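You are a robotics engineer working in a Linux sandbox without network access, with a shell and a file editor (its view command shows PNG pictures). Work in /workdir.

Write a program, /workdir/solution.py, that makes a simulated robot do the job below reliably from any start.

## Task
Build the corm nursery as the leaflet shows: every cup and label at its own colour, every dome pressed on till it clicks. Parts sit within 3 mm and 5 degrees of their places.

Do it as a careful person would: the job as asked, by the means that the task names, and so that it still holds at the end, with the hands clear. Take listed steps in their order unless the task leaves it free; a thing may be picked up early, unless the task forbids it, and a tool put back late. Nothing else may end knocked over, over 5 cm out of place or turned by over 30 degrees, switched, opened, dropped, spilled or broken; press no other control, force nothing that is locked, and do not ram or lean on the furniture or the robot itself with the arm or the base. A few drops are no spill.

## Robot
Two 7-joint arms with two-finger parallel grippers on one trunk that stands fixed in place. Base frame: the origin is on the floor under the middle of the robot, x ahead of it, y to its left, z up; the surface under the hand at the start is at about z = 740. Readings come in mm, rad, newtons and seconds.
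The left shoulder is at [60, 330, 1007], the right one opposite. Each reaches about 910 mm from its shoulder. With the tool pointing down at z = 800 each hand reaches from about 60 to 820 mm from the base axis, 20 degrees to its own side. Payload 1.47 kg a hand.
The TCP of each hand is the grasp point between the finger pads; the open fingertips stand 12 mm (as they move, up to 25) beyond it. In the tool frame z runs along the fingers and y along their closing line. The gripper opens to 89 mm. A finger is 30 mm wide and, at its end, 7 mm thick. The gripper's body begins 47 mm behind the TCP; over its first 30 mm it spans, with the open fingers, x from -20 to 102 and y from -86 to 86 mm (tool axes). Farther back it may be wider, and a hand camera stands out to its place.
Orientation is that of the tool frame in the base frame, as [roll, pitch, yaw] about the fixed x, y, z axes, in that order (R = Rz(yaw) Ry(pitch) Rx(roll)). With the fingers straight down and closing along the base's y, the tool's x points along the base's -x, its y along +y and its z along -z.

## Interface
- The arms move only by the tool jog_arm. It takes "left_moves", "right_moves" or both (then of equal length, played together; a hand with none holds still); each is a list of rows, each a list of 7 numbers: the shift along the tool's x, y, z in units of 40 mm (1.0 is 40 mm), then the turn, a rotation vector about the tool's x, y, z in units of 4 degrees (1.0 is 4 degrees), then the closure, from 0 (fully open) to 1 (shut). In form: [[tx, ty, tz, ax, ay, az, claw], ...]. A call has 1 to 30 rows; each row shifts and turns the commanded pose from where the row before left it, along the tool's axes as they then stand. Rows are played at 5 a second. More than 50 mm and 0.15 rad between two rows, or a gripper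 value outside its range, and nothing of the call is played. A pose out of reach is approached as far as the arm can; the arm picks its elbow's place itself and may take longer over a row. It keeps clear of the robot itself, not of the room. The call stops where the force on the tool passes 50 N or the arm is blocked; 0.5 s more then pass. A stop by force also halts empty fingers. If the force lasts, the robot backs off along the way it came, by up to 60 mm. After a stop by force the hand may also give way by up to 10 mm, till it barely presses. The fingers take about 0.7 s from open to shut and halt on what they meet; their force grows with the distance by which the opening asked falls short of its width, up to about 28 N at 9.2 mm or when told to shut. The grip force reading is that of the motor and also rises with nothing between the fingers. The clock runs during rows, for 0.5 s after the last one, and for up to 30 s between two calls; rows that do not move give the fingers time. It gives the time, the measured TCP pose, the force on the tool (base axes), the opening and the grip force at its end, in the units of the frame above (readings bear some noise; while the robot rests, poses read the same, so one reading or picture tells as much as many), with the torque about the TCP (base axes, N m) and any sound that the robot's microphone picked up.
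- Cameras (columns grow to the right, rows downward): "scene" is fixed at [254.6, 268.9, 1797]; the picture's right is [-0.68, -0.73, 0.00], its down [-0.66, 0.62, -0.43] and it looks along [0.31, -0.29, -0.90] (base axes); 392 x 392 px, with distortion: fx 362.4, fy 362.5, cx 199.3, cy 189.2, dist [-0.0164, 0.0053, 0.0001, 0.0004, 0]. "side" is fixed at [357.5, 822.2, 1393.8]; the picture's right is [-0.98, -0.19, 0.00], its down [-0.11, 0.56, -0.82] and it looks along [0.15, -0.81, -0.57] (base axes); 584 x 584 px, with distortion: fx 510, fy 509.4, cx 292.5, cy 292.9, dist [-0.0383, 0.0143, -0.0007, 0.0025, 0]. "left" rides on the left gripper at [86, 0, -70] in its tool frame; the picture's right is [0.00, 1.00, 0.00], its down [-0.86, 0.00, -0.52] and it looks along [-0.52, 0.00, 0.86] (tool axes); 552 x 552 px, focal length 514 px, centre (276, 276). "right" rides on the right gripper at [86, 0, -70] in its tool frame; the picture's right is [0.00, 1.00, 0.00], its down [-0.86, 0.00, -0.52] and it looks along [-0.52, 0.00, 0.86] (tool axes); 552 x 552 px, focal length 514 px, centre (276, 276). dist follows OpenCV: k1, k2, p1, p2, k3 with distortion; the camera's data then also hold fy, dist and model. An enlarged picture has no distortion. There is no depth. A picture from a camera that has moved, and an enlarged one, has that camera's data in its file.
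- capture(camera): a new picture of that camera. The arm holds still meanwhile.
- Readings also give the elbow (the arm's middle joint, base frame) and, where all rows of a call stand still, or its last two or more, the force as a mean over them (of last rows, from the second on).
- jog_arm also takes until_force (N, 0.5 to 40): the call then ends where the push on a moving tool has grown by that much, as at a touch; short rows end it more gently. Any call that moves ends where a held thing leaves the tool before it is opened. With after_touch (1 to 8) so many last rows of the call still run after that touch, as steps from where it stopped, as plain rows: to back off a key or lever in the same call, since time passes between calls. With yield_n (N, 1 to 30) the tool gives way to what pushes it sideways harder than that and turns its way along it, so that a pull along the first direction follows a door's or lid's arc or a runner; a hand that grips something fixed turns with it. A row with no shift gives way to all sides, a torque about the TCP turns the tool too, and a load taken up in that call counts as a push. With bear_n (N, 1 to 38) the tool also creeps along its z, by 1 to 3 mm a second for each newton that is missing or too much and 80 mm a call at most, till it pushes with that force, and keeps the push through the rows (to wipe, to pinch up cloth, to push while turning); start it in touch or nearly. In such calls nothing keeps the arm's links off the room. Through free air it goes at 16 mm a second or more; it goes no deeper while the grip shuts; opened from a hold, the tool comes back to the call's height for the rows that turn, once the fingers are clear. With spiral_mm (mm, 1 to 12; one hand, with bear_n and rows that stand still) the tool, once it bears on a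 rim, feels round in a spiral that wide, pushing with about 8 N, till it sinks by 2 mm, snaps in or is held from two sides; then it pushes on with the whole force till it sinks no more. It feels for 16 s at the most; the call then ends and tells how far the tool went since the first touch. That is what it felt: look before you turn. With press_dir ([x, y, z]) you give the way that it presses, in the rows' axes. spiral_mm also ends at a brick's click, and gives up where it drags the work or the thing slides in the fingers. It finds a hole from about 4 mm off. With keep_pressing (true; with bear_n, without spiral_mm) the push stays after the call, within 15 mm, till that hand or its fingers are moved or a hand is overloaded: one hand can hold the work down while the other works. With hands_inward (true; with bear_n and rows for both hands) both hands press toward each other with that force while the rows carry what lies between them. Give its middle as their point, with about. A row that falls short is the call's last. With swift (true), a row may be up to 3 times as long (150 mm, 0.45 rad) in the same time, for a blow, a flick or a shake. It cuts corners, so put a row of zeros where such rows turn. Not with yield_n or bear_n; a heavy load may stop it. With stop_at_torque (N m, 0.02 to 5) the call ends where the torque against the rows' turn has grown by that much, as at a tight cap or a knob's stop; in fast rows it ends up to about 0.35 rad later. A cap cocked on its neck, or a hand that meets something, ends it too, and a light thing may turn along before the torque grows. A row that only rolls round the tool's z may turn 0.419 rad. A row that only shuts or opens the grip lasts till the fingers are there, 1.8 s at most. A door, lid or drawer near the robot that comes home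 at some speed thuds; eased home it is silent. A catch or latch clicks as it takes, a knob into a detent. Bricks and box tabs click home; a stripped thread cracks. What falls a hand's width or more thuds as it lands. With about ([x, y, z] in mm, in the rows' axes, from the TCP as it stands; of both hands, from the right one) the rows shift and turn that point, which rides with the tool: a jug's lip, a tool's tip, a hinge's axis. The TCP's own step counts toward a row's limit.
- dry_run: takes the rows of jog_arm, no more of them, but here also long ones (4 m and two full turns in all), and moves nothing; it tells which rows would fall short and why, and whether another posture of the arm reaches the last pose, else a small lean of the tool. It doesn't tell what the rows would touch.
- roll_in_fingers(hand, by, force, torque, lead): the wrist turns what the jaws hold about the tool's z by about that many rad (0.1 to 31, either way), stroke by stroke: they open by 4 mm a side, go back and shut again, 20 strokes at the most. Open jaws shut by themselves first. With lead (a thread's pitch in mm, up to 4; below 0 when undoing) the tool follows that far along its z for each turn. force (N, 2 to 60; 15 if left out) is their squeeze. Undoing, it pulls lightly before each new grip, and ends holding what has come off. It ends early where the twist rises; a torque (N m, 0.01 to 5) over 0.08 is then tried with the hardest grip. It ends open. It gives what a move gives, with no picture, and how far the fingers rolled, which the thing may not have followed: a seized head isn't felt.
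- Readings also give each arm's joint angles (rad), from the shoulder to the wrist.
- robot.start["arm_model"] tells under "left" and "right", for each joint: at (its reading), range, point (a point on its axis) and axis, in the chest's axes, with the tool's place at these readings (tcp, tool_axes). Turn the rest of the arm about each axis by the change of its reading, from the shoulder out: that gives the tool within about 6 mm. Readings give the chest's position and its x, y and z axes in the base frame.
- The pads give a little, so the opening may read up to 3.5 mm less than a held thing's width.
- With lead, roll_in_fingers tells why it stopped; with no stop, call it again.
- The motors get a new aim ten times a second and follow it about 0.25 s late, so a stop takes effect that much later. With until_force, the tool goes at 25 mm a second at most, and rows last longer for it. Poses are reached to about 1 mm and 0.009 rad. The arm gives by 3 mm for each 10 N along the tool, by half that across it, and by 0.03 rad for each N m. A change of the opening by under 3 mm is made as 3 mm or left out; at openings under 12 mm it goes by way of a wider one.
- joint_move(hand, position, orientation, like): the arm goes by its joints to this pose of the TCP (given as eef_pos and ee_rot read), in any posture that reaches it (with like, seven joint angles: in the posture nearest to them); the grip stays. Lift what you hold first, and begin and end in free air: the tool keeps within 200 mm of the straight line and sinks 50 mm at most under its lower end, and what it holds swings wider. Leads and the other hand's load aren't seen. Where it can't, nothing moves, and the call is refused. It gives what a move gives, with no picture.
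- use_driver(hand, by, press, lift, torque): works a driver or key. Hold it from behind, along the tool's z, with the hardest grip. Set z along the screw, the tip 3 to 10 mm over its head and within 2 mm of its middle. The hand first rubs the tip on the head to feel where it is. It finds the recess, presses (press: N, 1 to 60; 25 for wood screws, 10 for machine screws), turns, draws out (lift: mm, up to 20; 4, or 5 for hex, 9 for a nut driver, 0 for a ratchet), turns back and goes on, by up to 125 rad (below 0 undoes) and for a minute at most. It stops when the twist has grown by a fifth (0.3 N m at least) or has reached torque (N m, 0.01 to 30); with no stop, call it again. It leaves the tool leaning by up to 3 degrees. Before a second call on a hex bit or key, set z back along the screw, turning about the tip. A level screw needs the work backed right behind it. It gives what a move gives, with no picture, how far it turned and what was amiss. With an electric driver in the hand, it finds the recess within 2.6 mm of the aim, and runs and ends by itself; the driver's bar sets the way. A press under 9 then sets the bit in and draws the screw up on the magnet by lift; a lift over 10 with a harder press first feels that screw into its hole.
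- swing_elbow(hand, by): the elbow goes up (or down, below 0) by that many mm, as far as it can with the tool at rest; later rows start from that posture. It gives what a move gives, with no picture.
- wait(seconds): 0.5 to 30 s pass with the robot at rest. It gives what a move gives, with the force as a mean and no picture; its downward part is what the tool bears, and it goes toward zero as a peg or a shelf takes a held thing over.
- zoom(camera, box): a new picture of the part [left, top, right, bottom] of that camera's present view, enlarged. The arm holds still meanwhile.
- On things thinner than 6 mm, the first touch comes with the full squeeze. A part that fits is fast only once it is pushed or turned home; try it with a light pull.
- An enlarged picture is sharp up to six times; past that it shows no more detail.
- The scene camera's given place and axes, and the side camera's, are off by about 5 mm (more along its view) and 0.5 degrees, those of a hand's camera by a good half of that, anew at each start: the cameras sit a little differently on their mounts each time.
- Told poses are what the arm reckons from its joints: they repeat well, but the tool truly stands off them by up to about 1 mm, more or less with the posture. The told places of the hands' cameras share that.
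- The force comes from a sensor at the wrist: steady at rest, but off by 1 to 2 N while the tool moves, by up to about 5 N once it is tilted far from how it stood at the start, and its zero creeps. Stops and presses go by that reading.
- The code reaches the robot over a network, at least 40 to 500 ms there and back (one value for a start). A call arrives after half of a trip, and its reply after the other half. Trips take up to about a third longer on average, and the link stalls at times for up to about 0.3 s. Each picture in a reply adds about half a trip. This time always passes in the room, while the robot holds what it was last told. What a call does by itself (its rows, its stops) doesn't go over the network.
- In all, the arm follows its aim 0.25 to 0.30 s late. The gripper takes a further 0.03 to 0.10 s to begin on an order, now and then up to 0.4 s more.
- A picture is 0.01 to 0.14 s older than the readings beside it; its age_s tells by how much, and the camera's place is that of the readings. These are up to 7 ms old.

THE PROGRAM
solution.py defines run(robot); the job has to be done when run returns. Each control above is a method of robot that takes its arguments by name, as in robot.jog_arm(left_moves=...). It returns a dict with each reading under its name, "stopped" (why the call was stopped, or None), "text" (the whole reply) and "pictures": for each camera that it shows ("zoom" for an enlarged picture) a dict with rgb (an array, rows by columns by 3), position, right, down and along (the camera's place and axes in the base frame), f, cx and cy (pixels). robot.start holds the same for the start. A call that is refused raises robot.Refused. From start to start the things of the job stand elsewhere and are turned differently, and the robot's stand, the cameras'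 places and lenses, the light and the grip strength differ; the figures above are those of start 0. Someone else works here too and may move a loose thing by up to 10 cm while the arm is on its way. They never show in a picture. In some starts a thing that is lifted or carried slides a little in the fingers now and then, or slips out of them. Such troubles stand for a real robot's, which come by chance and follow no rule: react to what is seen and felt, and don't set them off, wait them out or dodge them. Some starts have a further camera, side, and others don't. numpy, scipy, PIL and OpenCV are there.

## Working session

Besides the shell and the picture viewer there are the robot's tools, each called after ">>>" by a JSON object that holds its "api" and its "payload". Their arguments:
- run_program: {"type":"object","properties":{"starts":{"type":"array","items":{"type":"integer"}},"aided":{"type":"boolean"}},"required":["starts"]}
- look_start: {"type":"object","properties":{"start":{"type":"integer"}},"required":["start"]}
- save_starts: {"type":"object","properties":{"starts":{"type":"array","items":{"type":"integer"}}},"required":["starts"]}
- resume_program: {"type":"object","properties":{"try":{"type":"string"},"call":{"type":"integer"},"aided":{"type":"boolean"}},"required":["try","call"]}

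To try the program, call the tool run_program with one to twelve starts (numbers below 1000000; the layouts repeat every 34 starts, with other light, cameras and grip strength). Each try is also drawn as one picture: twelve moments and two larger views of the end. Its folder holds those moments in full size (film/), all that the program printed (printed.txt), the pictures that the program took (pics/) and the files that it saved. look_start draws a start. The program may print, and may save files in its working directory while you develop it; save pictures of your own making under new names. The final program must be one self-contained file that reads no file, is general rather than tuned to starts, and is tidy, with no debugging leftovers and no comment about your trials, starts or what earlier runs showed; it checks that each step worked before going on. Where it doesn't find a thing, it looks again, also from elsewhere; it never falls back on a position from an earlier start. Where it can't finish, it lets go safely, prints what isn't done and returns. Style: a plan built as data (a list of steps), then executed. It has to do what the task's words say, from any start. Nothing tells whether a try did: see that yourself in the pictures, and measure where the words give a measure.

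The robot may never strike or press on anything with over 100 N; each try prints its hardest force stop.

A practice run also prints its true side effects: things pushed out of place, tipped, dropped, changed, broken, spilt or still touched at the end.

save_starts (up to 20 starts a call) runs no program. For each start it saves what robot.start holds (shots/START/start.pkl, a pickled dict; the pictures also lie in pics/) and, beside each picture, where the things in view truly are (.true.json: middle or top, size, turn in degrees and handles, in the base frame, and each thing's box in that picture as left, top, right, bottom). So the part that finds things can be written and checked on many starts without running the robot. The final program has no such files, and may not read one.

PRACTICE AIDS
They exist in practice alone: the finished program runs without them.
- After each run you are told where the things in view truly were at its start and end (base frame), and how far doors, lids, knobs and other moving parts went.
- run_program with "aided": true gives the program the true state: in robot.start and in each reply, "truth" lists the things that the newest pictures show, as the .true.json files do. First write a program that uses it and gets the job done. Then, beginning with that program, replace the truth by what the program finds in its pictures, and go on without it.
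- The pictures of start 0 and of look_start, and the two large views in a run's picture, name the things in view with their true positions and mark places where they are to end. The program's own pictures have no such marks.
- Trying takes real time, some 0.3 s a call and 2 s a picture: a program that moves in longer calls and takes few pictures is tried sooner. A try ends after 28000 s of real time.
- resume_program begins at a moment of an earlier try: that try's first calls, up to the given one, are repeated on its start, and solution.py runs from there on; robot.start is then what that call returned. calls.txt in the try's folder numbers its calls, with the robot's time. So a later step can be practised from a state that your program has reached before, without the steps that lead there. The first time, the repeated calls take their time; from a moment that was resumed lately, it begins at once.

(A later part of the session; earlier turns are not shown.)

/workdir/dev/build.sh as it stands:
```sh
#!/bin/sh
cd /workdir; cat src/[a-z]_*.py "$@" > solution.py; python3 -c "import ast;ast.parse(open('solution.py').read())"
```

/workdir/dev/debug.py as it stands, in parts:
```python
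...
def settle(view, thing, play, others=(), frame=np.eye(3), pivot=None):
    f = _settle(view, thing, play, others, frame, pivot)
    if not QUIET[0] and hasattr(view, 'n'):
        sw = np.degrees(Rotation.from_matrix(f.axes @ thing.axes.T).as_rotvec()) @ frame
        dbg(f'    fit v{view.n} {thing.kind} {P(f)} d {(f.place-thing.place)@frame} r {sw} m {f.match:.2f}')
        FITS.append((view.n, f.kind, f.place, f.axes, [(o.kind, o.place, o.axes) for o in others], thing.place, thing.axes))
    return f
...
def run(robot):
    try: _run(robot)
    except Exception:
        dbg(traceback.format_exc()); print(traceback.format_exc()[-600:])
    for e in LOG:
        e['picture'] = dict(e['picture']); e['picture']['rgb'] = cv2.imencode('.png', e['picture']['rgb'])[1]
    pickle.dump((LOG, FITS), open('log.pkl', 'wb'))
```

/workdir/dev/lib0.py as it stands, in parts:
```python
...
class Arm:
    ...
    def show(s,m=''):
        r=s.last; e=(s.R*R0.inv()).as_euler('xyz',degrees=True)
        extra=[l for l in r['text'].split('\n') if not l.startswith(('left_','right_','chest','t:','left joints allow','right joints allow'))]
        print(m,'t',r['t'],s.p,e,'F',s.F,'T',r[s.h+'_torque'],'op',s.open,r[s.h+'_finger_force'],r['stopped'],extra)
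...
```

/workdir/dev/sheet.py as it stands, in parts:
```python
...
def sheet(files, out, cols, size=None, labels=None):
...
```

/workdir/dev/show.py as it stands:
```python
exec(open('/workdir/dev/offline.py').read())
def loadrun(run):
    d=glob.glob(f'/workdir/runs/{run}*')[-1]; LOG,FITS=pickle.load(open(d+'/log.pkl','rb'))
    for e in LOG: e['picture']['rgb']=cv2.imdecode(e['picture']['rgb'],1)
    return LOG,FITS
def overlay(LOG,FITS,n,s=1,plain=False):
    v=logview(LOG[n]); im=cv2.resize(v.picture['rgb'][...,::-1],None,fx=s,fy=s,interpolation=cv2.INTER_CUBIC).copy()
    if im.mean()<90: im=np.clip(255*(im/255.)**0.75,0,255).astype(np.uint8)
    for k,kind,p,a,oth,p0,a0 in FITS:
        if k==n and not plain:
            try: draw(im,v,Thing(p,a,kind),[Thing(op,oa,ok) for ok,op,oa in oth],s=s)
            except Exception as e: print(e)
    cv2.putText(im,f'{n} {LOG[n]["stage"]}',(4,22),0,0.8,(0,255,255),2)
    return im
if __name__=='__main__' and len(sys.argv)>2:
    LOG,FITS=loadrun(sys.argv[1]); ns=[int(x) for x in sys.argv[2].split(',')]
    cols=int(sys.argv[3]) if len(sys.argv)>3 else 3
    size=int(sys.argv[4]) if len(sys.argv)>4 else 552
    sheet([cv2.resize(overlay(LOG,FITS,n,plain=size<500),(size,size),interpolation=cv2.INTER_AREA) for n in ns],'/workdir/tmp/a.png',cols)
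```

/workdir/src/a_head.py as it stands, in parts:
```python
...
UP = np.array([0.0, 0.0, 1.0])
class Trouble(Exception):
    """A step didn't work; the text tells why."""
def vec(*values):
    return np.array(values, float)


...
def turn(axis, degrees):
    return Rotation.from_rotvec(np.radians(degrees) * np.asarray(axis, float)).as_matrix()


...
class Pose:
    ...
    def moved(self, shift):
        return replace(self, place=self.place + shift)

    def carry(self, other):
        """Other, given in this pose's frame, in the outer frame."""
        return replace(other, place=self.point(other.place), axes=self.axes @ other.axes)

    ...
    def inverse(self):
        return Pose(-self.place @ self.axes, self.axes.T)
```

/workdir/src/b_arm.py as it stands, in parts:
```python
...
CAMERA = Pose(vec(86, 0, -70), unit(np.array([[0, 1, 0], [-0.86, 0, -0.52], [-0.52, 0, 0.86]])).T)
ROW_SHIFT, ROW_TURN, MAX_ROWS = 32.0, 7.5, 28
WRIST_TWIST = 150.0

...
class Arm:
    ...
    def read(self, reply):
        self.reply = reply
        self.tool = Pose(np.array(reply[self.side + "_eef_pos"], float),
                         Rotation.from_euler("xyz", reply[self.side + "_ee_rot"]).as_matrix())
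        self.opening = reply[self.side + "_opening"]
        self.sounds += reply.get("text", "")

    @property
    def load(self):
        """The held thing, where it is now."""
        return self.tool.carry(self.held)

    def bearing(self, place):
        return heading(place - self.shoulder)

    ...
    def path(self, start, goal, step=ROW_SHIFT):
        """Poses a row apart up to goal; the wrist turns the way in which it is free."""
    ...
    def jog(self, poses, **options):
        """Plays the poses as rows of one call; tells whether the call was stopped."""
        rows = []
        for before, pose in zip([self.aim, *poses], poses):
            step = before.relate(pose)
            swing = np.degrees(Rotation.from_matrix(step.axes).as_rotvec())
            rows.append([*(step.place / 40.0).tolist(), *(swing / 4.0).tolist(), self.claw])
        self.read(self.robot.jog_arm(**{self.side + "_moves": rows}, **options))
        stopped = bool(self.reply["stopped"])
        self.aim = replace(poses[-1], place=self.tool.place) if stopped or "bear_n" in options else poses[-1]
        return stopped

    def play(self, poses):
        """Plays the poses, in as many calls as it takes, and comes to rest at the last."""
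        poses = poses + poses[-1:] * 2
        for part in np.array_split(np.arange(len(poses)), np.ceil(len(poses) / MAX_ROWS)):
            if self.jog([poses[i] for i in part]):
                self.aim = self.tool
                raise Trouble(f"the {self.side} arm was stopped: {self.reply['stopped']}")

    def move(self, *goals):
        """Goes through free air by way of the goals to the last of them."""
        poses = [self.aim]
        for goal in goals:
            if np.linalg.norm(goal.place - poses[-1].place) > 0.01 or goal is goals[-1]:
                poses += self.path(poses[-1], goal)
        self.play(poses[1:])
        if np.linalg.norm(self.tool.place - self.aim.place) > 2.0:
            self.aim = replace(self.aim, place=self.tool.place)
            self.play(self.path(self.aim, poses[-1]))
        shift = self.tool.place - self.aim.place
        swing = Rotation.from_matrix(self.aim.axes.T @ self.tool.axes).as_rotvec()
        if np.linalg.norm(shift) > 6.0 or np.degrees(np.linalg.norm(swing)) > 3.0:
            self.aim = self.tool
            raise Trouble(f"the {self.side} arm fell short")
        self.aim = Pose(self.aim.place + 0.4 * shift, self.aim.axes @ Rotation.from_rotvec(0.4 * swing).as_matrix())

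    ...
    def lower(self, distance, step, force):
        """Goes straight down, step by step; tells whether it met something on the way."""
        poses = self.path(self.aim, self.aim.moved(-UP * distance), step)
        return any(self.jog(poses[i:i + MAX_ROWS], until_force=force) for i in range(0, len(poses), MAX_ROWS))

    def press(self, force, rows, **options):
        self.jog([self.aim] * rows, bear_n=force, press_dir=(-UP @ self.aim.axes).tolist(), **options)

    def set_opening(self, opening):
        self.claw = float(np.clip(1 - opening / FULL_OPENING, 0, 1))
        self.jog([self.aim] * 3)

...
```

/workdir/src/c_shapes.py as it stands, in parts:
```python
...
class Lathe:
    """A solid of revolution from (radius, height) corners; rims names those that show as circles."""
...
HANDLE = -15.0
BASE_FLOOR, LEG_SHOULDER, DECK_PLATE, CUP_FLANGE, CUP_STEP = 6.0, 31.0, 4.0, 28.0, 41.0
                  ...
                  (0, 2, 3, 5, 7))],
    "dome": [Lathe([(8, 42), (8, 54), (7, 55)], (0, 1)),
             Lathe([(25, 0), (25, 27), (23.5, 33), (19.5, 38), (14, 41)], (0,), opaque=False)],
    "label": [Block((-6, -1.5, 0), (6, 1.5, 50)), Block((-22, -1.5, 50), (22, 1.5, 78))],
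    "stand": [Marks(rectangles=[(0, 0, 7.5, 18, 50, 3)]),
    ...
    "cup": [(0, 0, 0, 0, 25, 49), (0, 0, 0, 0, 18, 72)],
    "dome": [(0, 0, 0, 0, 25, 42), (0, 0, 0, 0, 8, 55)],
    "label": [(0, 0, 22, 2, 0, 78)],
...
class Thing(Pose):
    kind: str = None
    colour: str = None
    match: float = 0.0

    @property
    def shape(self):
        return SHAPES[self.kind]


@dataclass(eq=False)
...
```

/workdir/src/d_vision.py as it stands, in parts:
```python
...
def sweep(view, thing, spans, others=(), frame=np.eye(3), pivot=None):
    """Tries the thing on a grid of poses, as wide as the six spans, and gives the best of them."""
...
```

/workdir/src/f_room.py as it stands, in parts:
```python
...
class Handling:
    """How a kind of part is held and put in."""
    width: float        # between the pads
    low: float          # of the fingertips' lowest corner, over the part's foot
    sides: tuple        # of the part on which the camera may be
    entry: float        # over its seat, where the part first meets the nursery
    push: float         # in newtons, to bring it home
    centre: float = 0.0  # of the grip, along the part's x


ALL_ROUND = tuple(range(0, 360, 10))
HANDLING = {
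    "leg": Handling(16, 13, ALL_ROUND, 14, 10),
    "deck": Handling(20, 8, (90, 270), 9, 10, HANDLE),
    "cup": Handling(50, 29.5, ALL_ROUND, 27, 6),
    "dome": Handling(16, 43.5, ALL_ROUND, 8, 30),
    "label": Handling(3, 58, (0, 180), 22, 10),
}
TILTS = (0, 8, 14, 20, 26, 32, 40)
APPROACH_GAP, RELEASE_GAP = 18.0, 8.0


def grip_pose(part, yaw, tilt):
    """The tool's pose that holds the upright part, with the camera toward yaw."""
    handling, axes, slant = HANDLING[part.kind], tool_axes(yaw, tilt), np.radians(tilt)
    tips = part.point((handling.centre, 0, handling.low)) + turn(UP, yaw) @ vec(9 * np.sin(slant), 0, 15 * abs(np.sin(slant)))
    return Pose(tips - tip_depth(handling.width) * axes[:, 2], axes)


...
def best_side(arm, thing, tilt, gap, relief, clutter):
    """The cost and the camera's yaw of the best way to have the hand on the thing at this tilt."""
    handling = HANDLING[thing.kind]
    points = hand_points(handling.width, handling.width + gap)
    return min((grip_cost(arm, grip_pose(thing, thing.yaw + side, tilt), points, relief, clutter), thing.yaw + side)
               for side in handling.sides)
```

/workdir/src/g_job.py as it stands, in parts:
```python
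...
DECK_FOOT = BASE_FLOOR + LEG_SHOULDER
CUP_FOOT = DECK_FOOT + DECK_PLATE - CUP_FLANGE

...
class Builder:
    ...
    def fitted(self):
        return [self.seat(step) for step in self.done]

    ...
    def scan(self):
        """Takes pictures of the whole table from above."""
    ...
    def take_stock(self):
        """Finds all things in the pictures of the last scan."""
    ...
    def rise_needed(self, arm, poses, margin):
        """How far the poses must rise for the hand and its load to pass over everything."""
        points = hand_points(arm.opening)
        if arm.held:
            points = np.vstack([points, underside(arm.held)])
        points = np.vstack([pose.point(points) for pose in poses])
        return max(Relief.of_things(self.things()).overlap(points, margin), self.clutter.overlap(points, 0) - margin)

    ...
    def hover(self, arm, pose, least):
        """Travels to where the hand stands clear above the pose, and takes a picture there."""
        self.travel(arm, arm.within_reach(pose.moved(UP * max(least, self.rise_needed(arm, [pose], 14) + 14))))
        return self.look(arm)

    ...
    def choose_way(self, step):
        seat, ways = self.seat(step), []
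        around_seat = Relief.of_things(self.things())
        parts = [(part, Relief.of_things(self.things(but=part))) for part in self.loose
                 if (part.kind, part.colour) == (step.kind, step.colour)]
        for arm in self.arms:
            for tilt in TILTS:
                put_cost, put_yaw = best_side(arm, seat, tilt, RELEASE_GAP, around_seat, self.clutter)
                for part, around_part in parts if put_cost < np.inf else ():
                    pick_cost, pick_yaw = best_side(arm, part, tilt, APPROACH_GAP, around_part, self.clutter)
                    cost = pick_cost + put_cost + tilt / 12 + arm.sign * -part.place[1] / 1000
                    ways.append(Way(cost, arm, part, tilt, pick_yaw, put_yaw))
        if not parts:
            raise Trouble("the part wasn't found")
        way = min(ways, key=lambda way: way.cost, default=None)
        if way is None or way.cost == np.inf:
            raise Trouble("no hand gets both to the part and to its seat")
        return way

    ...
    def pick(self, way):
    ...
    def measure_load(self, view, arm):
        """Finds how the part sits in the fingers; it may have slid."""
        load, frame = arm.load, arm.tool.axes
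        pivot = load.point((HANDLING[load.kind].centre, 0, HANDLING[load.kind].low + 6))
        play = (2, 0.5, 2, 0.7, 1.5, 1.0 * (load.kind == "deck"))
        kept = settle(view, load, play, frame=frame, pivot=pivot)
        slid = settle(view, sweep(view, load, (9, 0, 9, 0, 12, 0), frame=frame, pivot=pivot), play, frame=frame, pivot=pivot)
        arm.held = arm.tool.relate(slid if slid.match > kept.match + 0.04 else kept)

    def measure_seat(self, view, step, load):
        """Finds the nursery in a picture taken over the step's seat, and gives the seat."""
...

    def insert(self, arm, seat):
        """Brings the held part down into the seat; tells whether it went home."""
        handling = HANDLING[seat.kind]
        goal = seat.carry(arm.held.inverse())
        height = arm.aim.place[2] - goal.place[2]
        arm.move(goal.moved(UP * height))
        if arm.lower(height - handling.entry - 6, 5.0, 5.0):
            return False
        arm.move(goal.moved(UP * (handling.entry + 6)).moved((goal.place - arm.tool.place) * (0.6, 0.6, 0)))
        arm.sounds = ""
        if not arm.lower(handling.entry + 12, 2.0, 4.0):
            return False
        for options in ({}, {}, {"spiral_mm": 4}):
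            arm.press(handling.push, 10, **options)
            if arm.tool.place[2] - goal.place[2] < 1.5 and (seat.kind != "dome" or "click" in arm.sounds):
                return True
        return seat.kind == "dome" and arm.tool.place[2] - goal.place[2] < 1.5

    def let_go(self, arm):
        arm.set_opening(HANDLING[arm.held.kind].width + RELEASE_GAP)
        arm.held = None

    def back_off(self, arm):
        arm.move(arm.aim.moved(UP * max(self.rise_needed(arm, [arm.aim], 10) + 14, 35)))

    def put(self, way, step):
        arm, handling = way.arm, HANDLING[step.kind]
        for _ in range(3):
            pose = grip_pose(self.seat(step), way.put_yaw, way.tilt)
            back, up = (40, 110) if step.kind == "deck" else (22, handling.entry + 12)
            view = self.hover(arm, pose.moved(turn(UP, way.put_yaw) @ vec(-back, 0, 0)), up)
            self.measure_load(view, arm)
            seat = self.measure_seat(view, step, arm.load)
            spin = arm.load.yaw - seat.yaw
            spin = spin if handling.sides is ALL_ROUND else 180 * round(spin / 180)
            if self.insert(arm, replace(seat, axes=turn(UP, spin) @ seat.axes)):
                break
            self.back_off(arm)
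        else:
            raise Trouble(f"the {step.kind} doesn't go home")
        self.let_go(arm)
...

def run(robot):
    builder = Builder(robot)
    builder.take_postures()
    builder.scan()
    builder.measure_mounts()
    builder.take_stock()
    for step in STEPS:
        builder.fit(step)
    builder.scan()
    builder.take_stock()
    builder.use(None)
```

```bash
cd /workdir && python3 - <<'EOF'
p='src/c_shapes.py'; s=open(p).read()
old=s[s.index('    "dome": [Lathe'):s.index('    "label": [Block')]
s=s.replace(old,'''    "dome": [Lathe([(7.9, 43), (7.9, 53.5), (7, 55)], (0, 2)),
             Lathe([(25, 0), (25, 27), (24.2, 32.7), (21.8, 37.6), (18.2, 40.9), (14, 42)], (0,), opaque=False)],
''')
s=s.replace('"dome": [(0, 0, 0, 0, 25, 42), (0, 0, 0, 0, 8, 55)]','"dome": [(0, 0, 0, 0, 25, 42), (0, 0, 0, 0, 8, 56)]')
open(p,'w').write(s)

p='src/b_arm.py'; s=open(p).read()
s=s.replace('''        poses = poses + poses[-1:] * 2
        for part''','''        poses = poses + poses[-1:] * REST_ROWS
        for part''')
s=s.replace('''"""Goes through free air by way of the goals to the last of them."""
        poses = [self.aim]
        for goal in goals:
            if np.linalg.norm(goal.place - poses[-1].place) > 0.01 or goal is goals[-1]:
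                poses += self.path(poses[-1], goal)
''','''"""Goes through free air by way of the goals, with a halt at each so that no corner is cut."""
        poses = [self.aim]
        for goal in goals:
            if np.linalg.norm(goal.place - poses[-1].place) > 0.01 or goal is goals[-1]:
                poses += poses[-1:] * REST_ROWS * (len(poses) > 1) + self.path(poses[-1], goal)
''')
s=s.replace("ROW_SHIFT, ROW_TURN, MAX_ROWS = 32.0, 7.5, 28\n","ROW_SHIFT, ROW_TURN, MAX_ROWS, REST_ROWS = 32.0, 7.5, 28, 2\nGIVE = 0.62  # mm that the aim runs ahead of the tool for each newton of push\n")
s=s.replace('''if stopped or "bear_n" in options else poses[-1]''','''if stopped else poses[-1]''')
s=s.replace('''        self.jog([self.aim] * rows, bear_n=force, press_dir=(-UP @ self.aim.axes).tolist(), **options)
''','''        if not self.jog([self.aim] * rows, bear_n=force, press_dir=(-UP @ self.aim.axes).tolist(), **options):
            place = self.tool.place if options else self.aim.place
            self.aim = replace(self.aim, place=vec(*place[:2], self.tool.place[2] - GIVE * max(self.force[2], 0)))
''')
s=s.replace('''        self.opening = reply[self.side + "_opening"]
        self.sounds += reply.get("text", "")
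''','''        self.opening, self.force = reply[self.side + "_opening"], reply[self.side + "_force"]
        self.sounds += "".join(row for row in reply["text"].splitlines() if row.startswith("heard"))
''')
open(p,'w').write(s)

p='src/f_room.py'; s=open(p).read()
old=s[s.index("    entry: float"):s.index("def grip_pose")]
s=s.replace(old,'''    entry: float        # over its seat, where the part first meets the nursery
    pushes: tuple       # in newtons, tried in turn to bring it home
    release: float      # by which the fingers open to let it go
    centre: float = 0.0  # of the grip, along the part's x


ALL_ROUND = tuple(range(0, 360, 10))
HANDLING = {
    "leg": Handling(16, 13, ALL_ROUND, 14, (10, 12, 15), 14),
    "deck": Handling(20, 8, (90, 270), 9, (8, 12, 15), 16, HANDLE),
    "cup": Handling(50, 29.5, ALL_ROUND, 27, (5, 8), 8),
    "dome": Handling(16, 44, ALL_ROUND, 8, (12, 20, 30), 18),
    "label": Handling(3, 58, (0, 180), 22, (6, 10, 12), 14),
}
TILTS = (0, 8, 14, 20, 26, 32, 40)
APPROACH_GAP = 18.0


''')
open(p,'w').write(s)

p='src/g_job.py'; s=open(p).read()
s=s.replace("DECK_FOOT + DECK_PLATE - CUP_FLANGE","DECK_FOOT + DECK_PLATE - CUP_FLANGE")
s=s.replace("best_side(arm, seat, tilt, RELEASE_GAP,","best_side(arm, seat, tilt, HANDLING[step.kind].release,")
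s=s.replace("self.rise_needed(arm, [pose], 14) + 14","self.rise_needed(arm, [pose], 22) + 14")
s=s.replace("slid.match > kept.match + 0.04","slid.match > kept.match + 0.12")
old=s[s.index("    def insert(self"):s.index("def run(robot)")]
new='''    def insert(self, arm, seat):
        """Brings the held part down into the seat; tells whether it got as deep as it should."""
        handling = HANDLING[seat.kind]
        goal = seat.carry(arm.held.inverse())
        height = arm.aim.place[2] - goal.place[2]
        arm.move(goal.moved(UP * height))
        if arm.lower(height - handling.entry - 6, 5.0, 5.0):
            return False
        arm.move(goal.moved(UP * (handling.entry + 6)).moved((goal.place - arm.tool.place) * (0.6, 0.6, 0)))
        arm.sounds = ""
        if not arm.lower(handling.entry + 13, 2.0, 4.0):
            return False
        for push in handling.pushes:
            self.check_hold(arm)
            arm.press(push, 10)
            deep = arm.tool.place[2] - goal.place[2] < 2.0
            if deep and (seat.kind != "dome" or arm.heard_snap) or not deep and push > 15:
                break
        return deep

    def check_hold(self, arm):
        width = HANDLING[arm.held.kind].width
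        if abs(arm.opening - width) > min(3.5, width / 2):
            raise Trouble(f"the {arm.held.kind} slipped out of the fingers")

    def let_go(self, arm):
        handling, arm.held = HANDLING[arm.held.kind], None
        arm.set_opening(handling.width + handling.release)

    def back_off(self, arm):
        lift = max(self.rise_needed(arm, [arm.tool], 10) + 14, 35)
        arm.move(arm.aim.moved(UP * (arm.tool.place[2] + lift - arm.aim.place[2])))

    def put(self, way, step):
        arm, handling = way.arm, HANDLING[step.kind]
        for _ in range(3):
            pose = grip_pose(self.seat(step), way.put_yaw, way.tilt)
            back, up = (40, 110) if step.kind == "deck" else (22, handling.entry + 12)
            view = self.hover(arm, pose.moved(turn(UP, way.put_yaw) @ vec(-back, 0, 0)), up)
            self.check_hold(arm)
            self.measure_load(view, arm)
            seat = self.measure_seat(view, step, arm.load)
            spin = arm.load.yaw - seat.yaw
            spin = spin if handling.sides is ALL_ROUND else 180 * round(spin / 180)
            if self.insert(arm, replace(seat, axes=turn(UP, spin) @ seat.axes)):
                break
            self.back_off(arm)
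        else:
            raise Trouble(f"the {step.kind} doesn't go home")
        self.let_go(arm)
        if step.kind == "deck":
            self.base = replace(self.base, axes=turn(UP, spin) @ self.base.axes)
        self.done.append(step)
        self.back_off(arm)

    def check(self, way, step):
        way.arm.claw = 0.0
        part = self.seat(step)
        view = self.hover(way.arm, grip_pose(part, way.put_yaw, way.tilt), 45)
        others = self.fitted()[:-1]
        self.measure_seat(view, step, part)
        part = self.seat(step)
        settle(view, sweep(view, part, (2, 2, 0, 0, 0, 0), others), (2, 2, 2, 3, 3, 3 * (HANDLING[step.kind].sides is not ALL_ROUND)), others)

    def recover(self):
        for arm in self.arms:
            if arm.held and abs(arm.opening - HANDLING[arm.held.kind].width + 1.0) < 2.0:
                raise Trouble("still holding")
            arm.held = None
            if arm.claw > 0:
                arm.set_opening(arm.opening + 8)
                self.back_off(arm)
                arm.claw = 0.0
        self.scan()
        self.take_stock()

    def fit(self, step):
        for _ in range(3):
            try:
                way = self.choose_way(step)
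                self.pick(way)
                self.put(way, step)
                self.check(way, step)
                return
            except Trouble as trouble:
                print(f"{step.name}: {trouble}")
                self.recover()
                if step in self.done:
                    return
        raise Trouble("gave up")


'''
s=s.replace(old,new)
open(p,'w').write(s)
p='src/b_arm.py'; s=open(p).read()
s=s.replace('''    def bearing(self, place):''','''    @property
    def heard_snap(self):
        return "snap" in self.sounds or "click" in self.sounds

    def bearing(self, place):''')
s=s.replace('reply["text"].splitlines()','reply.get("text", "").splitlines()')
open(p,'w').write(s)
p='dev/debug.py'; s=open(p).read()
s=s.replace("print(traceback.format_exc()[-600:])","print(traceback.format_exc()[-150:])")
open(p,'w').write(s)
EOF
dev/build.sh dev/debug.py && echo ok
```

```text
ok
```

>>> {"api": "run_program", "payload": {"starts": [43,44,45,46,47,48]}}

```text
start 43: the program ran to its end; ended at 419 s after 163 calls; force stops 0; side effects: none; picture: runs/016_start43/film.png
truly, at the start (base frame, mm): nursery base middle [441.0, -21.0, 750.0], turned 162.0 degrees; deck leg middle [436.0, -252.0, 760.0], turned -140.0 degrees; deck leg middle [476.0, -367.0, 760.0], turned -129.0 degrees; deck leg middle [732.0, -286.0, 760.0], turned 167.0 degrees; deck leg middle [543.0, -325.0, 760.0], turned -107.0 degrees; cup deck middle [686.0, -2.0, 754.0], turned -89.0 degrees; white corm cup middle [516.0, 174.0, 776.0], turned 71.0 degrees; white corm cup middle [683.0, 309.0, 776.0], turned 39.0 degrees; white corm cup middle [696.0, 214.0, 776.0], turned -161.0 degrees; white name label middle [405.0, 372.0, 787.0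], turned -84.0 degrees; purple corm cup middle [517.0, 287.0, 776.0], turned -52.0 degrees; purple corm cup middle [614.0, 210.0, 776.0], turned -125.0 degrees; purple corm cup middle [778.0, 294.0, 776.0], turned 90.0 degrees; purple name label middle [465.0, 379.0, 787.0], turned -84.0 degrees; clear dome middle [517.0, -214.0, 767.0], turned 171.0 degrees; clear dome middle [604.0, -192.0, 767.0], turned 92.0 degrees
truly, at the end (base frame, mm): nursery base middle [441.0, -21.0, 750.0], turned 162.0 degrees; deck leg middle [309.0, -34.0, 766.0], turned -127.0 degrees; deck leg middle [573.0, -7.0, 766.0], turned -127.0 degrees; deck leg middle [344.0, 68.0, 766.0], turned -171.0 degrees; deck leg middle [539.0, -110.0, 766.0], turned -104.0 degrees; cup deck middle [686.0, -2.0, 754.0], turned -89.0 degrees; white corm cup middle [516.0, 174.0, 776.0], turned 71.0 degrees; white corm cup middle [683.0, 309.0, 776.0], turned 39.0 degrees; white corm cup middle [696.0, 214.0, 776.0], turned -161.0 degrees; white name label middle [405.0, 372.0, 787.0], turned -84.0 degrees; purple corm cup middle [517.0, 287.0, 776.0], turned -52.0 degrees; purple corm cup middle [614.0, 210.0, 776.0], turned -125.0 degrees; purple corm cup middle [778.0, 294.0, 776.0], turned 90.0 degrees; purple name label middle [465.0, 379.0, 787.0], turned -84.0 degrees; clear dome middle [517.0, -214.0, 767.0], turned 171.0 degrees; clear dome middle [604.0, -192.0, 767.0], turned 92.0 degrees
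deck: the left arm fell short
deck: the left arm fell short
deck: the left arm fell short
, in run
    builder.fit(step)
    ~~~~~~~~~~~^^^^^^
  File "solution.py", line 1232, in fit
    raise Trouble("gave up")
<run_path>.Trouble: gave up

start 44: the program ran to its end; ended at 583 s after 204 calls; force stops 0; side effects: none; picture: runs/016_start44/film.png
truly, at the start (base frame, mm): nursery base middle [470.0, -42.0, 750.0], turned 180.0 degrees; deck leg middle [428.0, -292.0, 760.0], turned -77.0 degrees; deck leg middle [492.0, -298.0, 760.0], turned -4.0 degrees; deck leg middle [469.0, -351.0, 760.0], turned -25.0 degrees; deck leg middle [458.0, -236.0, 760.0], turned 151.0 degrees; cup deck middle [772.0, -50.0, 754.0], turned -90.0 degrees; white corm cup middle [384.0, 115.0, 776.0], turned -103.0 degrees; white corm cup middle [531.0, 183.0, 776.0], turned 3.0 degrees; white corm cup middle [770.0, 179.0, 776.0], turned 147.0 degrees; white name label middle [627.0, 335.0, 787.0], turned -81.0 degrees; purple corm cup middle [473.0, 316.0, 776.0], turned 133.0 degrees; purple corm cup middle [551.0, 96.0, 776.0], turned 16.0 degrees; purple corm cup middle [693.0, 180.0, 776.0], turned -86.0 degrees; purple name label middle [687.0, 345.0, 787.0], turned -81.0 degrees; clear dome middle [569.0, -235.0, 767.0], turned 90.0 degrees; clear dome middle [662.0, -252.0, 767.0], turned 104.0 degrees
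truly, at the end (base frame, mm): nursery base middle [470.0, -42.0, 750.0], turned -180.0 degrees; deck leg middle [349.0, 12.0, 766.0], turned -68.0 degrees; deck leg middle [349.0, -97.0, 766.0], turned 6.0 degrees; deck leg middle [387.0, -223.0, 748.0], turned 19.0 degrees; deck leg middle [591.0, -96.0, 766.0], turned 148.0 degrees; cup deck middle [772.0, -50.0, 754.0], turned -90.0 degrees; white corm cup middle [384.0, 115.0, 776.0], turned -103.0 degrees; white corm cup middle [531.0, 183.0, 776.0], turned 3.0 degrees; white corm cup middle [770.0, 179.0, 776.0], turned 147.0 degrees; white name label middle [627.0, 335.0, 787.0], turned -81.0 degrees; purple corm cup middle [473.0, 316.0, 776.0], turned 133.0 degrees; purple corm cup middle [551.0, 96.0, 776.0], turned 16.0 degrees; purple corm cup middle [693.0, 180.0, 776.0], turned -86.0 degrees; purple name label middle [687.0, 345.0, 787.0], turned -81.0 degrees; clear dome middle [569.0, -235.0, 767.0], turned 90.0 degrees; clear dome middle [662.0, -252.0, 767.0], turned 104.0 degrees
leg 1: the right arm was stopped: stopped in row 12 (right hand): the held thing left the tool; the commanded pose is now the measured one
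leg 2: the right arm was stopped: stopped in row 6 (right hand): the held thing left the tool; the commanded pose is now the measured one
leg 4: the leg isn't where it was
leg 4: the leg isn't where it was
leg 4: the fingers didn't close on the leg
, in run
    builder.fit(step)
    ~~~~~~~~~~~^^^^^^
  File "solution.py", line 1232, in fit
    raise Trouble("gave up")
<run_path>.Trouble: gave up

start 45: the program ran to its end; ended at 375 s after 140 calls; force stops 0; side effects: cn deck is still touched; picture: runs/016_start45/film.png
truly, at the start (base frame, mm): nursery base middle [433.0, -64.0, 750.0], turned 178.0 degrees; deck leg middle [629.0, -297.0, 760.0], turned 19.0 degrees; deck leg middle [644.0, -212.0, 760.0], turned -102.0 degrees; deck leg middle [401.0, -279.0, 760.0], turned -75.0 degrees; deck leg middle [738.0, -370.0, 760.0], turned -65.0 degrees; cup deck middle [722.0, 0.0, 754.0], turned -90.0 degrees; white corm cup middle [482.0, 158.0, 776.0], turned 4.0 degrees; white corm cup middle [595.0, 343.0, 776.0], turned 173.0 degrees; white corm cup middle [682.0, 250.0, 776.0], turned 109.0 degrees; white name label middle [487.0, 416.0, 787.0], turned -84.0 degrees; purple corm cup middle [387.0, 229.0, 776.0], turned 169.0 degrees; purple corm cup middle [561.0, 205.0, 776.0], turned -60.0 degrees; purple corm cup middle [832.0, 333.0, 776.0], turned 43.0 degrees; purple name label middle [547.0, 423.0, 787.0], turned -84.0 degrees; clear dome middle [472.0, -239.0, 767.0], turned -105.0 degrees; clear dome middle [583.0, -197.0, 767.0], turned 75.0 degrees
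truly, at the end (base frame, mm): nursery base middle [433.0, -64.0, 750.0], turned 178.0 degrees; deck leg middle [314.0, -5.0, 766.0], turned 40.0 degrees; deck leg middle [552.0, -122.0, 766.0], turned -94.0 degrees; deck leg middle [556.0, -15.0, 766.0], turned -36.0 degrees; deck leg middle [310.0, -113.0, 766.0], turned -77.0 degrees; cup deck middle [434.0, -69.0, 835.0], turned 175.0 degrees; white corm cup middle [482.0, 158.0, 776.0], turned 4.0 degrees; white corm cup middle [595.0, 343.0, 776.0], turned 173.0 degrees; white corm cup middle [682.0, 250.0, 776.0], turned 109.0 degrees; white name label middle [487.0, 416.0, 787.0], turned -84.0 degrees; purple corm cup middle [387.0, 229.0, 776.0], turned 169.0 degrees; purple corm cup middle [561.0, 205.0, 776.0], turned -60.0 degrees; purple corm cup middle [832.0, 333.0, 776.0], turned 43.0 degrees; purple name label middle [547.0, 423.0, 787.0], turned -84.0 degrees; clear dome middle [472.0, -239.0, 767.0], turned -105.0 degrees; clear dome middle [583.0, -197.0, 767.0], turned 75.0 degrees
deck: the deck doesn't go home
**k)
             ~~~^^^^^^^^^^^^^^^
  File "solution.py", line 1210, in recover
    raise Trouble("still holding")
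<run_path>.Trouble: still holding

start 46: the program ran to its end; ended at 840 s after 395 calls; force stops 0; side effects: none; picture: runs/016_start46/film.png
truly, at the start (base frame, mm): nursery base middle [556.0, -16.0, 750.0], turned -90.0 degrees; deck leg middle [562.0, -326.0, 760.0], turned -24.0 degrees; deck leg middle [429.0, -147.0, 760.0], turned -64.0 degrees; deck leg middle [590.0, -385.0, 760.0], turned -178.0 degrees; deck leg middle [846.0, -347.0, 760.0], turned 72.0 degrees; cup deck middle [722.0, 0.0, 754.0], turned -90.0 degrees; white corm cup middle [386.0, 145.0, 776.0], turned 173.0 degrees; white corm cup middle [643.0, 303.0, 776.0], turned 137.0 degrees; white corm cup middle [746.0, 208.0, 776.0], turned -96.0 degrees; white name label middle [471.0, 414.0, 787.0], turned -122.0 degrees; purple corm cup middle [407.0, 216.0, 776.0], turned -173.0 degrees; purple corm cup middle [516.0, 238.0, 776.0], turned -107.0 degrees; purple corm cup middle [786.0, 305.0, 776.0], turned -144.0 degrees; purple name label middle [522.0, 383.0, 787.0], turned -122.0 degrees; clear dome middle [376.0, -210.0, 767.0], turned 73.0 degrees; clear dome middle [645.0, -224.0, 767.0], turned 4.0 degrees
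truly, at the end (base frame, mm): nursery base middle [556.0, -17.0, 750.0], turned -90.0 degrees; deck leg middle [611.0, 104.0, 766.0], turned -14.0 degrees; deck leg middle [503.0, 105.0, 766.0], turned -57.0 degrees; deck leg middle [609.0, -138.0, 766.0], turned -175.0 degrees; deck leg middle [501.0, -137.0, 766.0], turned 83.0 degrees; cup deck middle [557.0, -16.0, 791.0], turned -90.0 degrees; white corm cup middle [521.0, -105.0, 789.0], turned -169.0 degrees; white corm cup middle [522.0, 36.0, 789.0], turned 10.0 degrees; white corm cup middle [521.0, -36.0, 789.0], turned -32.0 degrees; white name label middle [530.0, 87.0, 820.0], turned 90.0 degrees; purple corm cup middle [593.0, -36.0, 789.0], turned 142.0 degrees; purple corm cup middle [594.0, 35.0, 789.0], turned -57.0 degrees; purple corm cup middle [592.0, -105.0, 789.0], turned 145.0 degrees; purple name label middle [586.0, 87.0, 820.0], turned 90.0 degrees; clear dome middle [593.0, -36.0, 822.0], turned 74.0 degrees; clear dome middle [594.0, 35.0, 822.0], turned 15.0 degrees

start 47: the program ran to its end; ended at 387 s after 163 calls; force stops 0; side effects: cn deck is still touched; picture: runs/016_start47/film.png
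truly, at the start (base frame, mm): nursery base middle [537.0, -111.0, 750.0], turned -92.0 degrees; deck leg middle [741.0, -493.0, 760.0], turned -121.0 degrees; deck leg middle [359.0, -392.0, 760.0], turned 143.0 degrees; deck leg middle [674.0, -503.0, 760.0], turned -163.0 degrees; deck leg middle [739.0, -266.0, 760.0], turned -112.0 degrees; cup deck middle [722.0, -100.0, 754.0], turned -90.0 degrees; white corm cup middle [361.0, 69.0, 776.0], turned 164.0 degrees; white corm cup middle [549.0, 155.0, 776.0], turned 2.0 degrees; white corm cup middle [638.0, 82.0, 776.0], turned 170.0 degrees; white name label middle [551.0, 293.0, 787.0], turned -82.0 degrees; purple corm cup middle [457.0, 238.0, 776.0], turned -58.0 degrees; purple corm cup middle [489.0, 82.0, 776.0], turned 75.0 degrees; purple corm cup middle [709.0, 213.0, 776.0], turned -166.0 degrees; purple name label middle [610.0, 302.0, 787.0], turned -82.0 degrees; clear dome middle [528.0, -298.0, 767.0], turned 88.0 degrees; clear dome middle [613.0, -315.0, 767.0], turned 81.0 degrees
truly, at the end (base frame, mm): nursery base middle [537.0, -111.0, 750.0], turned -92.0 degrees; deck leg middle [478.0, -229.0, 766.0], turned -113.0 degrees; deck leg middle [488.0, 13.0, 766.0], turned 91.0 degrees; deck leg middle [586.0, -234.0, 766.0], turned -170.0 degrees; deck leg middle [596.0, 8.0, 766.0], turned -105.0 degrees; cup deck middle [531.0, -107.0, 836.0], turned -90.0 degrees; white corm cup middle [361.0, 69.0, 776.0], turned 164.0 degrees; white corm cup middle [549.0, 155.0, 776.0], turned 2.0 degrees; white corm cup middle [638.0, 82.0, 776.0], turned 170.0 degrees; white name label middle [551.0, 293.0, 787.0], turned -82.0 degrees; purple corm cup middle [457.0, 238.0, 776.0],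 turned -58.0 degrees; purple corm cup middle [489.0, 82.0, 776.0], turned 75.0 degrees; purple corm cup middle [709.0, 213.0, 776.0], turned -166.0 degrees; purple name label middle [610.0, 302.0, 787.0], turned -82.0 degrees; clear dome middle [528.0, -298.0, 767.0], turned 88.0 degrees; clear dome middle [613.0, -315.0, 767.0], turned 81.0 degrees
deck: the fingers didn't close on the deck
deck: the deck doesn't go home
**k)
             ~~~^^^^^^^^^^^^^^^
  File "solution.py", line 1210, in recover
    raise Trouble("still holding")
<run_path>.Trouble: still holding

start 48: the program ran to its end; ended at 747 s after 303 calls; force stops 0; side effects: none; picture: runs/016_start48/film.png
truly, at the start (base frame, mm): nursery base middle [469.0, 44.0, 750.0], turned -152.0 degrees; deck leg middle [777.0, -216.0, 760.0], turned 17.0 degrees; deck leg middle [516.0, -215.0, 760.0], turned 67.0 degrees; deck leg middle [425.0, -344.0, 760.0], turned 20.0 degrees; deck leg middle [790.0, -152.0, 760.0], turned -134.0 degrees; cup deck middle [721.0, 62.0, 754.0], turned -87.0 degrees; white corm cup middle [489.0, 226.0, 776.0], turned 17.0 degrees; white corm cup middle [607.0, 340.0, 776.0], turned 108.0 degrees; white corm cup middle [685.0, 263.0, 776.0], turned 169.0 degrees; white name label middle [491.0, 462.0, 787.0], turned -96.0 degrees; purple corm cup middle [392.0, 328.0, 776.0], turned 170.0 degrees; purple corm cup middle [581.0, 238.0, 776.0], turned -156.0 degrees; purple corm cup middle [727.0, 371.0, 776.0], turned 83.0 degrees; purple name label middle [551.0, 456.0, 787.0], turned -96.0 degrees; clear dome middle [499.0, -153.0, 767.0], turned 76.0 degrees; clear dome middle [600.0, -145.0, 767.0], turned -59.0 degrees
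truly, at the end (base frame, mm): nursery base middle [469.0, 44.0, 750.0], turned -152.0 degrees; deck leg middle [337.0, 35.0, 766.0], turned 31.0 degrees; deck leg middle [551.0, 149.0, 766.0], turned 134.0 degrees; deck leg middle [388.0, -60.0, 766.0], turned 26.0 degrees; deck leg middle [601.0, 54.0, 766.0], turned -126.0 degrees; cup deck middle [470.0, 44.0, 791.0], turned -152.0 degrees; white corm cup middle [374.0, 33.0, 789.0], turned 5.0 degrees; white corm cup middle [498.0, 100.0, 789.0], turned 157.0 degrees; white corm cup middle [436.0, 66.0, 789.0], turned 167.0 degrees; white name label middle [491.0, 462.0, 787.0], turned -96.0 degrees; purple corm cup middle [318.0, 270.0, 766.0], turned 65.0 degrees; purple corm cup middle [470.0, 2.0, 789.0], turned 102.0 degrees; purple corm cup middle [532.0, 36.0, 789.0], turned 71.0 degrees; purple name label middle [551.0, 456.0, 787.0], turned -96.0 degrees; clear dome middle [499.0, -153.0, 767.0], turned 76.0 degrees; clear dome middle [600.0, -145.0, 767.0], turned -59.0 degrees
purple cup 2: the left arm was stopped: stopped in row 8 (left hand): the held thing left the tool; the commanded pose is now the measured one
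purple cup 3: the part wasn't found
purple cup 3: the part wasn't found
purple cup 3: the part wasn't found
, in run
    builder.fit(step)
    ~~~~~~~~~~~^^^^^^
  File "solution.py", line 1232, in fit
    raise Trouble("gave up")
<run_path>.Trouble: gave up
```

```bash
cd /workdir && f(){ awk "/choose_way \[.$2/{f=1} f" runs/016_start$1/dbg.txt | cut -c1-$4 | grep -v "^pick\|^put\|^check" | head -$3; echo; }; f 43 deck 5 300; f 45 deck 22 170; f 47 deck 8 170; awk '/fingers didn/{f=1} f' runs/016_start47/dbg.txt | cut -c1-170 | sed -n '12,34p' | grep -v "^pick\|^put\|^check"
```

```text
choose_way ['deck']
  left cost 0.9 (686.0 -2.4 740.0 yaw -89.0 lean 0.0) tilt 0 yaws 1 -108
    t250 26r {} (478.1 -600.5 1149.1 yaw -20.0 lean 0.2) off [-1.9 -0.5 -0.9] F [-0.1, 0.2, 0.0] op 88.5 []
    t252 3r {} (480.6 -600.2 1150.6 yaw -20.0 lean 0.2) off [ 0.6 -0.2  0.6] F [-0.1, 0.0, -0.3] op 88.5 []
    t257 28r {} (675.5 46.2 920.7 yaw 2.2 lean 0.3) off [-10.26  33.57 102.71] F [-0.1, -0.2, -0.1] op 88.8 ['left hand out of reach, approached as far as the arm can: row 20 (row 20: joint 1 at its end (1 is at the shoulder); short by 5.0 mm and 0.0 rad)']

choose_way ['deck']
  left cost 1.3 (722.0 1.6 740.0 yaw -89.9 lean 0.0) tilt 8 yaws 0 -92
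  look 28 left (720.2 16.8 819.5 yaw 0.1 lean 8.2)
    fit v28 deck (721.6 0.6 740.0 yaw -89.9 lean 0.0) d [ 0.28 -0.34  0.  ] r [0.   0.   0.01] m 0.94
    t290 3r {} (720.0 15.6 819.4 yaw 0.1 lean 8.0) off [ 0.62 -0.04 -0.3 ] F [-0.2, 0.0, -0.4] op 37.7 []
    t293 9r {'until_force': 5.0} (719.7 15.5 775.2 yaw 0.1 lean 8.0) off [ 0.07 -0.12  0.49] F [-0.5, -0.1, -0.3] op 37.7 []
    t295 3r {} (719.6 15.6 774.7 yaw 0.1 lean 8.0) off [-0.03 -0.02 -0.01] F [-0.3, -0.2, 0.0] op 20.1 []
  look 29 left (420.4 -24.3 921.5 yaw -92.1 lean 8.0)
    fit v29 deck (405.6 -25.5 887.0 yaw 177.9 lean 0.2) d [-0.22 -0.21 -0.26] r [0.04 0.05 0.01] m 0.89
    fit v29 deck (405.6 -25.5 887.0 yaw 177.9 lean 0.2) d [-0.22 -0.21 -0.26] r [0.04 0.05 0.01] m 0.89
    fit v29 frame (434.7 -67.4 740.0 yaw -4.1 lean 0.0) d [0.09 0.06 0.  ] r [-0.   -0.   -0.03] m 0.73
    t308 20r {'until_force': 5.0} (449.4 -65.5 826.5 yaw -94.0 lean 7.9) off [-0.1   1.12  0.12] F [-0.4, 0.1, -1.3] op 20.1 []
    t310 3r {} (450.1 -66.4 826.9 yaw -94.0 lean 7.9) off [0.43 1.01 0.44] F [-0.5, -0.2, -1.1] op 20.1 []
    t312 11r {'until_force': 4.0} (449.4 -66.5 820.7 yaw -94.0 lean 8.0) off [-0.44  0.51 16.06] F [-0.8, -0.1, 0.3] op 20.1 ["stopped in row 5 (left hand): the force on 
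    t315 10r {'bear_n': 8} (450.3 -67.1 820.7 yaw -94.0 lean 8.1) off [ 0.9 -0.6  0. ] F [-1.5, 0.4, 6.7] op 20.1 []
    t318 10r {'bear_n': 12} (450.4 -67.4 820.7 yaw -94.0 lean 8.1) off [ 1.   -0.9   4.15] F [-2.0, 1.2, 9.4] op 20.1 []
    t321 10r {'bear_n': 15} (450.7 -67.9 820.5 yaw -94.0 lean 8.0) off [ 1.3  -1.4   5.63] F [-2.8, 2.4, 12.8] op 20.1 []
  look 30 left (421.0 -23.8 921.0 yaw -92.2 lean 8.2)
    fit v30 deck (406.0 -25.1 886.6 yaw 177.8 lean 0.3) d [-0.    0.02 -0.05] r [-0.07 -0.06 -0.03] m 0.91
    fit v30 deck (406.0 -25.1 886.6 yaw 177.8 lean 0.3) d [-0.    0.02 -0.05] r [-0.07 -0.06 -0.03] m 0.91
    fit v30 frame (434.1 -66.0 740.0 yaw -3.5 lean 0.0) d [0.07 0.04 0.  ] r [ 0.    0.   -0.01] m 0.71
    t334 20r {'until_force': 5.0} (449.4 -64.7 826.2 yaw -93.3 lean 7.9) off [ 0.2   0.39 -0.15] F [-0.1, -0.1, -1.4] op 20.1 []

choose_way ['deck']
  right cost 0.6 (723.1 -99.2 740.0 yaw -89.7 lean 0.0) tilt 8 yaws 0 -2
  look 28 right (721.2 -84.9 819.8 yaw 0.1 lean 8.1)
    fit v28 deck (716.5 -97.8 740.0 yaw -90.0 lean 0.0) d [ 0.11  0.14 -0.  ] r [ 0.   -0.   -0.24] m 0.56
    t244 3r {} (713.9 -82.9 819.8 yaw 0.2 lean 7.9) off [-0.33 -0.06 -0.02] F [0.4, 0.0, -0.3] op 37.6 []
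    t246 9r {'until_force': 5.0} (714.2 -82.4 774.8 yaw 0.2 lean 7.9) off [ 0.1   0.47 -0.03] F [0.3, -0.2, 0.0] op 37.6 []
    t248 3r {} (714.1 -82.6 774.5 yaw 0.2 lean 7.9) off [ 0.    0.27 -0.33] F [0.3, 0.1, 0.0] op 0.0 []
!! pick: the fingers didn't close on the deck

  look 36 right (414.6 -49.6 1154.4 yaw -0.1 lean 21.1)
take_stock 
base 536,-110 0.62; stand 581,299 0.83; deck 717,-168 0.91; cupp 489,83 0.82; cupw 360,69 0.82; cupp 708,212 0.80; cupp 458,239 0.80; cupw 549,154 0.79; cupw 638,81 0.77;
choose_way ['deck']
  right cost 0.5 (716.7 -168.2 740.0 yaw -90.0 lean 0.0) tilt 8 yaws 0 -2
  look 37 right (713.9 -153.8 819.6 yaw -0.1 lean 7.7)
    fit v37 deck (716.6 -167.8 740.0 yaw -89.9 lean 0.0) d [-0.11 -0.24 -0.  ] r [-0.   -0.    0.08] m 0.95
    t313 3r {} (714.1 -153.4 819.6 yaw -0.2 lean 8.0) off [-0.26 -0.58 -0.14] F [0.8, -0.3, -0.5] op 38.7 []
    t315 9r {'until_force': 5.0} (714.3 -153.3 775.3 yaw -0.2 lean 8.0) off [ 0.05 -0.25  0.52] F [0.5, 0.0, 0.2] op 38.7 []
    t317 3r {} (713.9 -153.2 775.0 yaw -0.2 lean 8.0) off [-0.35 -0.15  0.22] F [0.2, 0.2, 0.0] op 20.0 []
  look 38 right (493.0 -122.7 921.8 yaw -2.3 lean 8.1)
    fit v38 deck (494.7 -137.7 886.7 yaw -92.1 lean 0.4) d [-0.46 -0.17  0.11] r [ 0.05 -0.04  0.01] m 0.89
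    fit v38 deck (494.7 -137.7 886.7 yaw -92.1 lean 0.4) d [-0.2  -0.17  0.15] r [0.05 1.04 0.01] m 0.89
    fit v38 frame (538.5 -105.8 740.0 yaw 86.9 lean 0.0) d [-0.04  0.01 -0.  ] r [ 0.    0.   -0.03] m 0.64
    t328 19r {'until_force': 5.0} (536.5 -90.2 827.8 yaw -3.3 lean 8.1) off [-0.43  0.48  0.61] F [0.3, 0.0, -1.2] op 20.0 []
    t330 3r {} (536.7 -91.5 827.6 yaw -3.3 lean 8.1) off [-0.72 -0.03  0.44] F [0.4, -0.2, -0.8] op 20.0 []
    t332 11r {'until_force': 4.0} (537.0 -91.0 821.1 yaw -3.2 lean 8.1) off [-0.13  0.48 15.77] F [0.5, -0.2, -0.4] op 20.0 ["stopped in row 6 (right hand): the force on 
    t334 10r {'bear_n': 8} (537.7 -90.3 821.2 yaw -3.2 lean 8.1) off [0.7 0.7 0.1] F [-1.1, -1.6, 7.2] op 20.0 []
    t337 10r {'bear_n': 12} (538.5 -89.9 820.8 yaw -3.2 lean 8.2) off [1.5  1.1  4.06] F [-2.4, -2.7, 12.3] op 20.0 []
    t340 10r {'bear_n': 15} (538.8 -89.8 820.8 yaw -3.2 lean 8.2) off [1.8  1.2  7.63] F [-2.4, -2.2, 13.4] op 20.0 []
  look 39 right (496.2 -118.9 922.1 yaw -2.6 lean 7.8)
```

```bash
cd /workdir && python3 - <<'EOF'
__name__='x'; exec(open('/workdir/dev/show.py').read())
out=[]
for run,n in (('016_start45',29),('016_start47',38)):
    LOG,FITS=loadrun(run); out.append(overlay(LOG,[f for f in FITS if f[1]=='frame'],n))
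sheet(out,'tmp/a.png',2)
EOF
grep -h "frame\|fit v2[0-7] base" runs/016_start4[568]/dbg.txt | cut -c1-70 | awk '!s[$0]++' | sed -n '1,12p'; grep -n "joint angles" -c runs/016_start43/dbg.txt; awk '/choose_way \[.deck/{f=1} f' runs/016_start43/dbg.txt | grep "out of reach" | cut -c1-60,130-330 | head
```

```text
    fit v20 base (431.5 -63.7 740.0 yaw -2.0 lean 0.0) d [ 0.01 -0.01 
    fit v21 base (431.2 -66.2 740.0 yaw -2.0 lean 0.0) d [ 0.14 -0.08 
    fit v23 base (432.8 -65.5 740.0 yaw -2.0 lean 0.0) d [-0.09 -0.4  
    fit v24 base (433.8 -65.4 740.0 yaw -2.0 lean 0.0) d [-0.02 -0.19 
    fit v26 base (433.4 -64.4 740.0 yaw -2.0 lean 0.0) d [0.19 0.36 0.
    fit v27 base (433.9 -67.4 740.0 yaw -2.0 lean 0.0) d [ 0.07 -0.17 
    fit v29 frame (434.7 -67.4 740.0 yaw -4.1 lean 0.0) d [0.09 0.06 0
    fit v30 frame (434.1 -66.0 740.0 yaw -3.5 lean 0.0) d [0.07 0.04 0
    fit v31 frame (434.6 -68.7 740.0 yaw -4.7 lean 0.0) d [-0.14 -0.01
    fit v20 base (556.3 -16.9 740.0 yaw 90.0 lean 0.0) d [ 0.51 -0.42 
    fit v21 base (556.0 -14.3 740.0 yaw 90.0 lean 0.0) d [-0.04  0.12 
    fit v23 base (557.4 -16.5 740.0 yaw 90.0 lean 0.0) d [-0.11  0.31 
0
    t257 28r {} (675.5 46.2 920.7 yaw 2.2 lean 0.3) off [-10ach, approached as far as the arm can: row 20 (row 20: joint 1 at its end (1 is at the shoulder); short by 5.0 mm and 0.0 rad)']
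    t258 6r {} (677.6 40.6 898.3 yaw 2.2 lean 0.1) off [-8.1proached as far as the arm can: row 1 (row 1: joint 1 at its end (1 is at the shoulder); short by 4.0 mm and 0.0 rad)']
    t317 28r {} (674.7 47.5 920.7 yaw 2.0 lean 0.4) off [-11h, approached as far as the arm can: row 20 (row 20: joint 1 at its end (1 is at the shoulder); short by 6.0 mm and 0.0 rad)']
    t318 6r {} (676.9 41.6 903.9 yaw 2.3 lean 0.3) off [-9.4pproached as far as the arm can: row 1 (row 1: joint 1 at its end (1 is at the shoulder); short by 10.0 mm and 0.0 rad)']
    t378 28r {} (673.9 41.6 923.1 yaw 1.6 lean 0.8) off [-11, approached as far as the arm can: row 21 (row 21: joint 1 at its end (1 is at the shoulder); short by 31.0 mm and 0.017 rad)']
    t380 6r {} (676.4 36.3 902.9 yaw 2.1 lean 0.9) off [-9.4proached as far as the arm can: row 1 (row 1: joint 1 at its end (1 is at the shoulder); short by 6.0 mm and 0.0 rad)']
```

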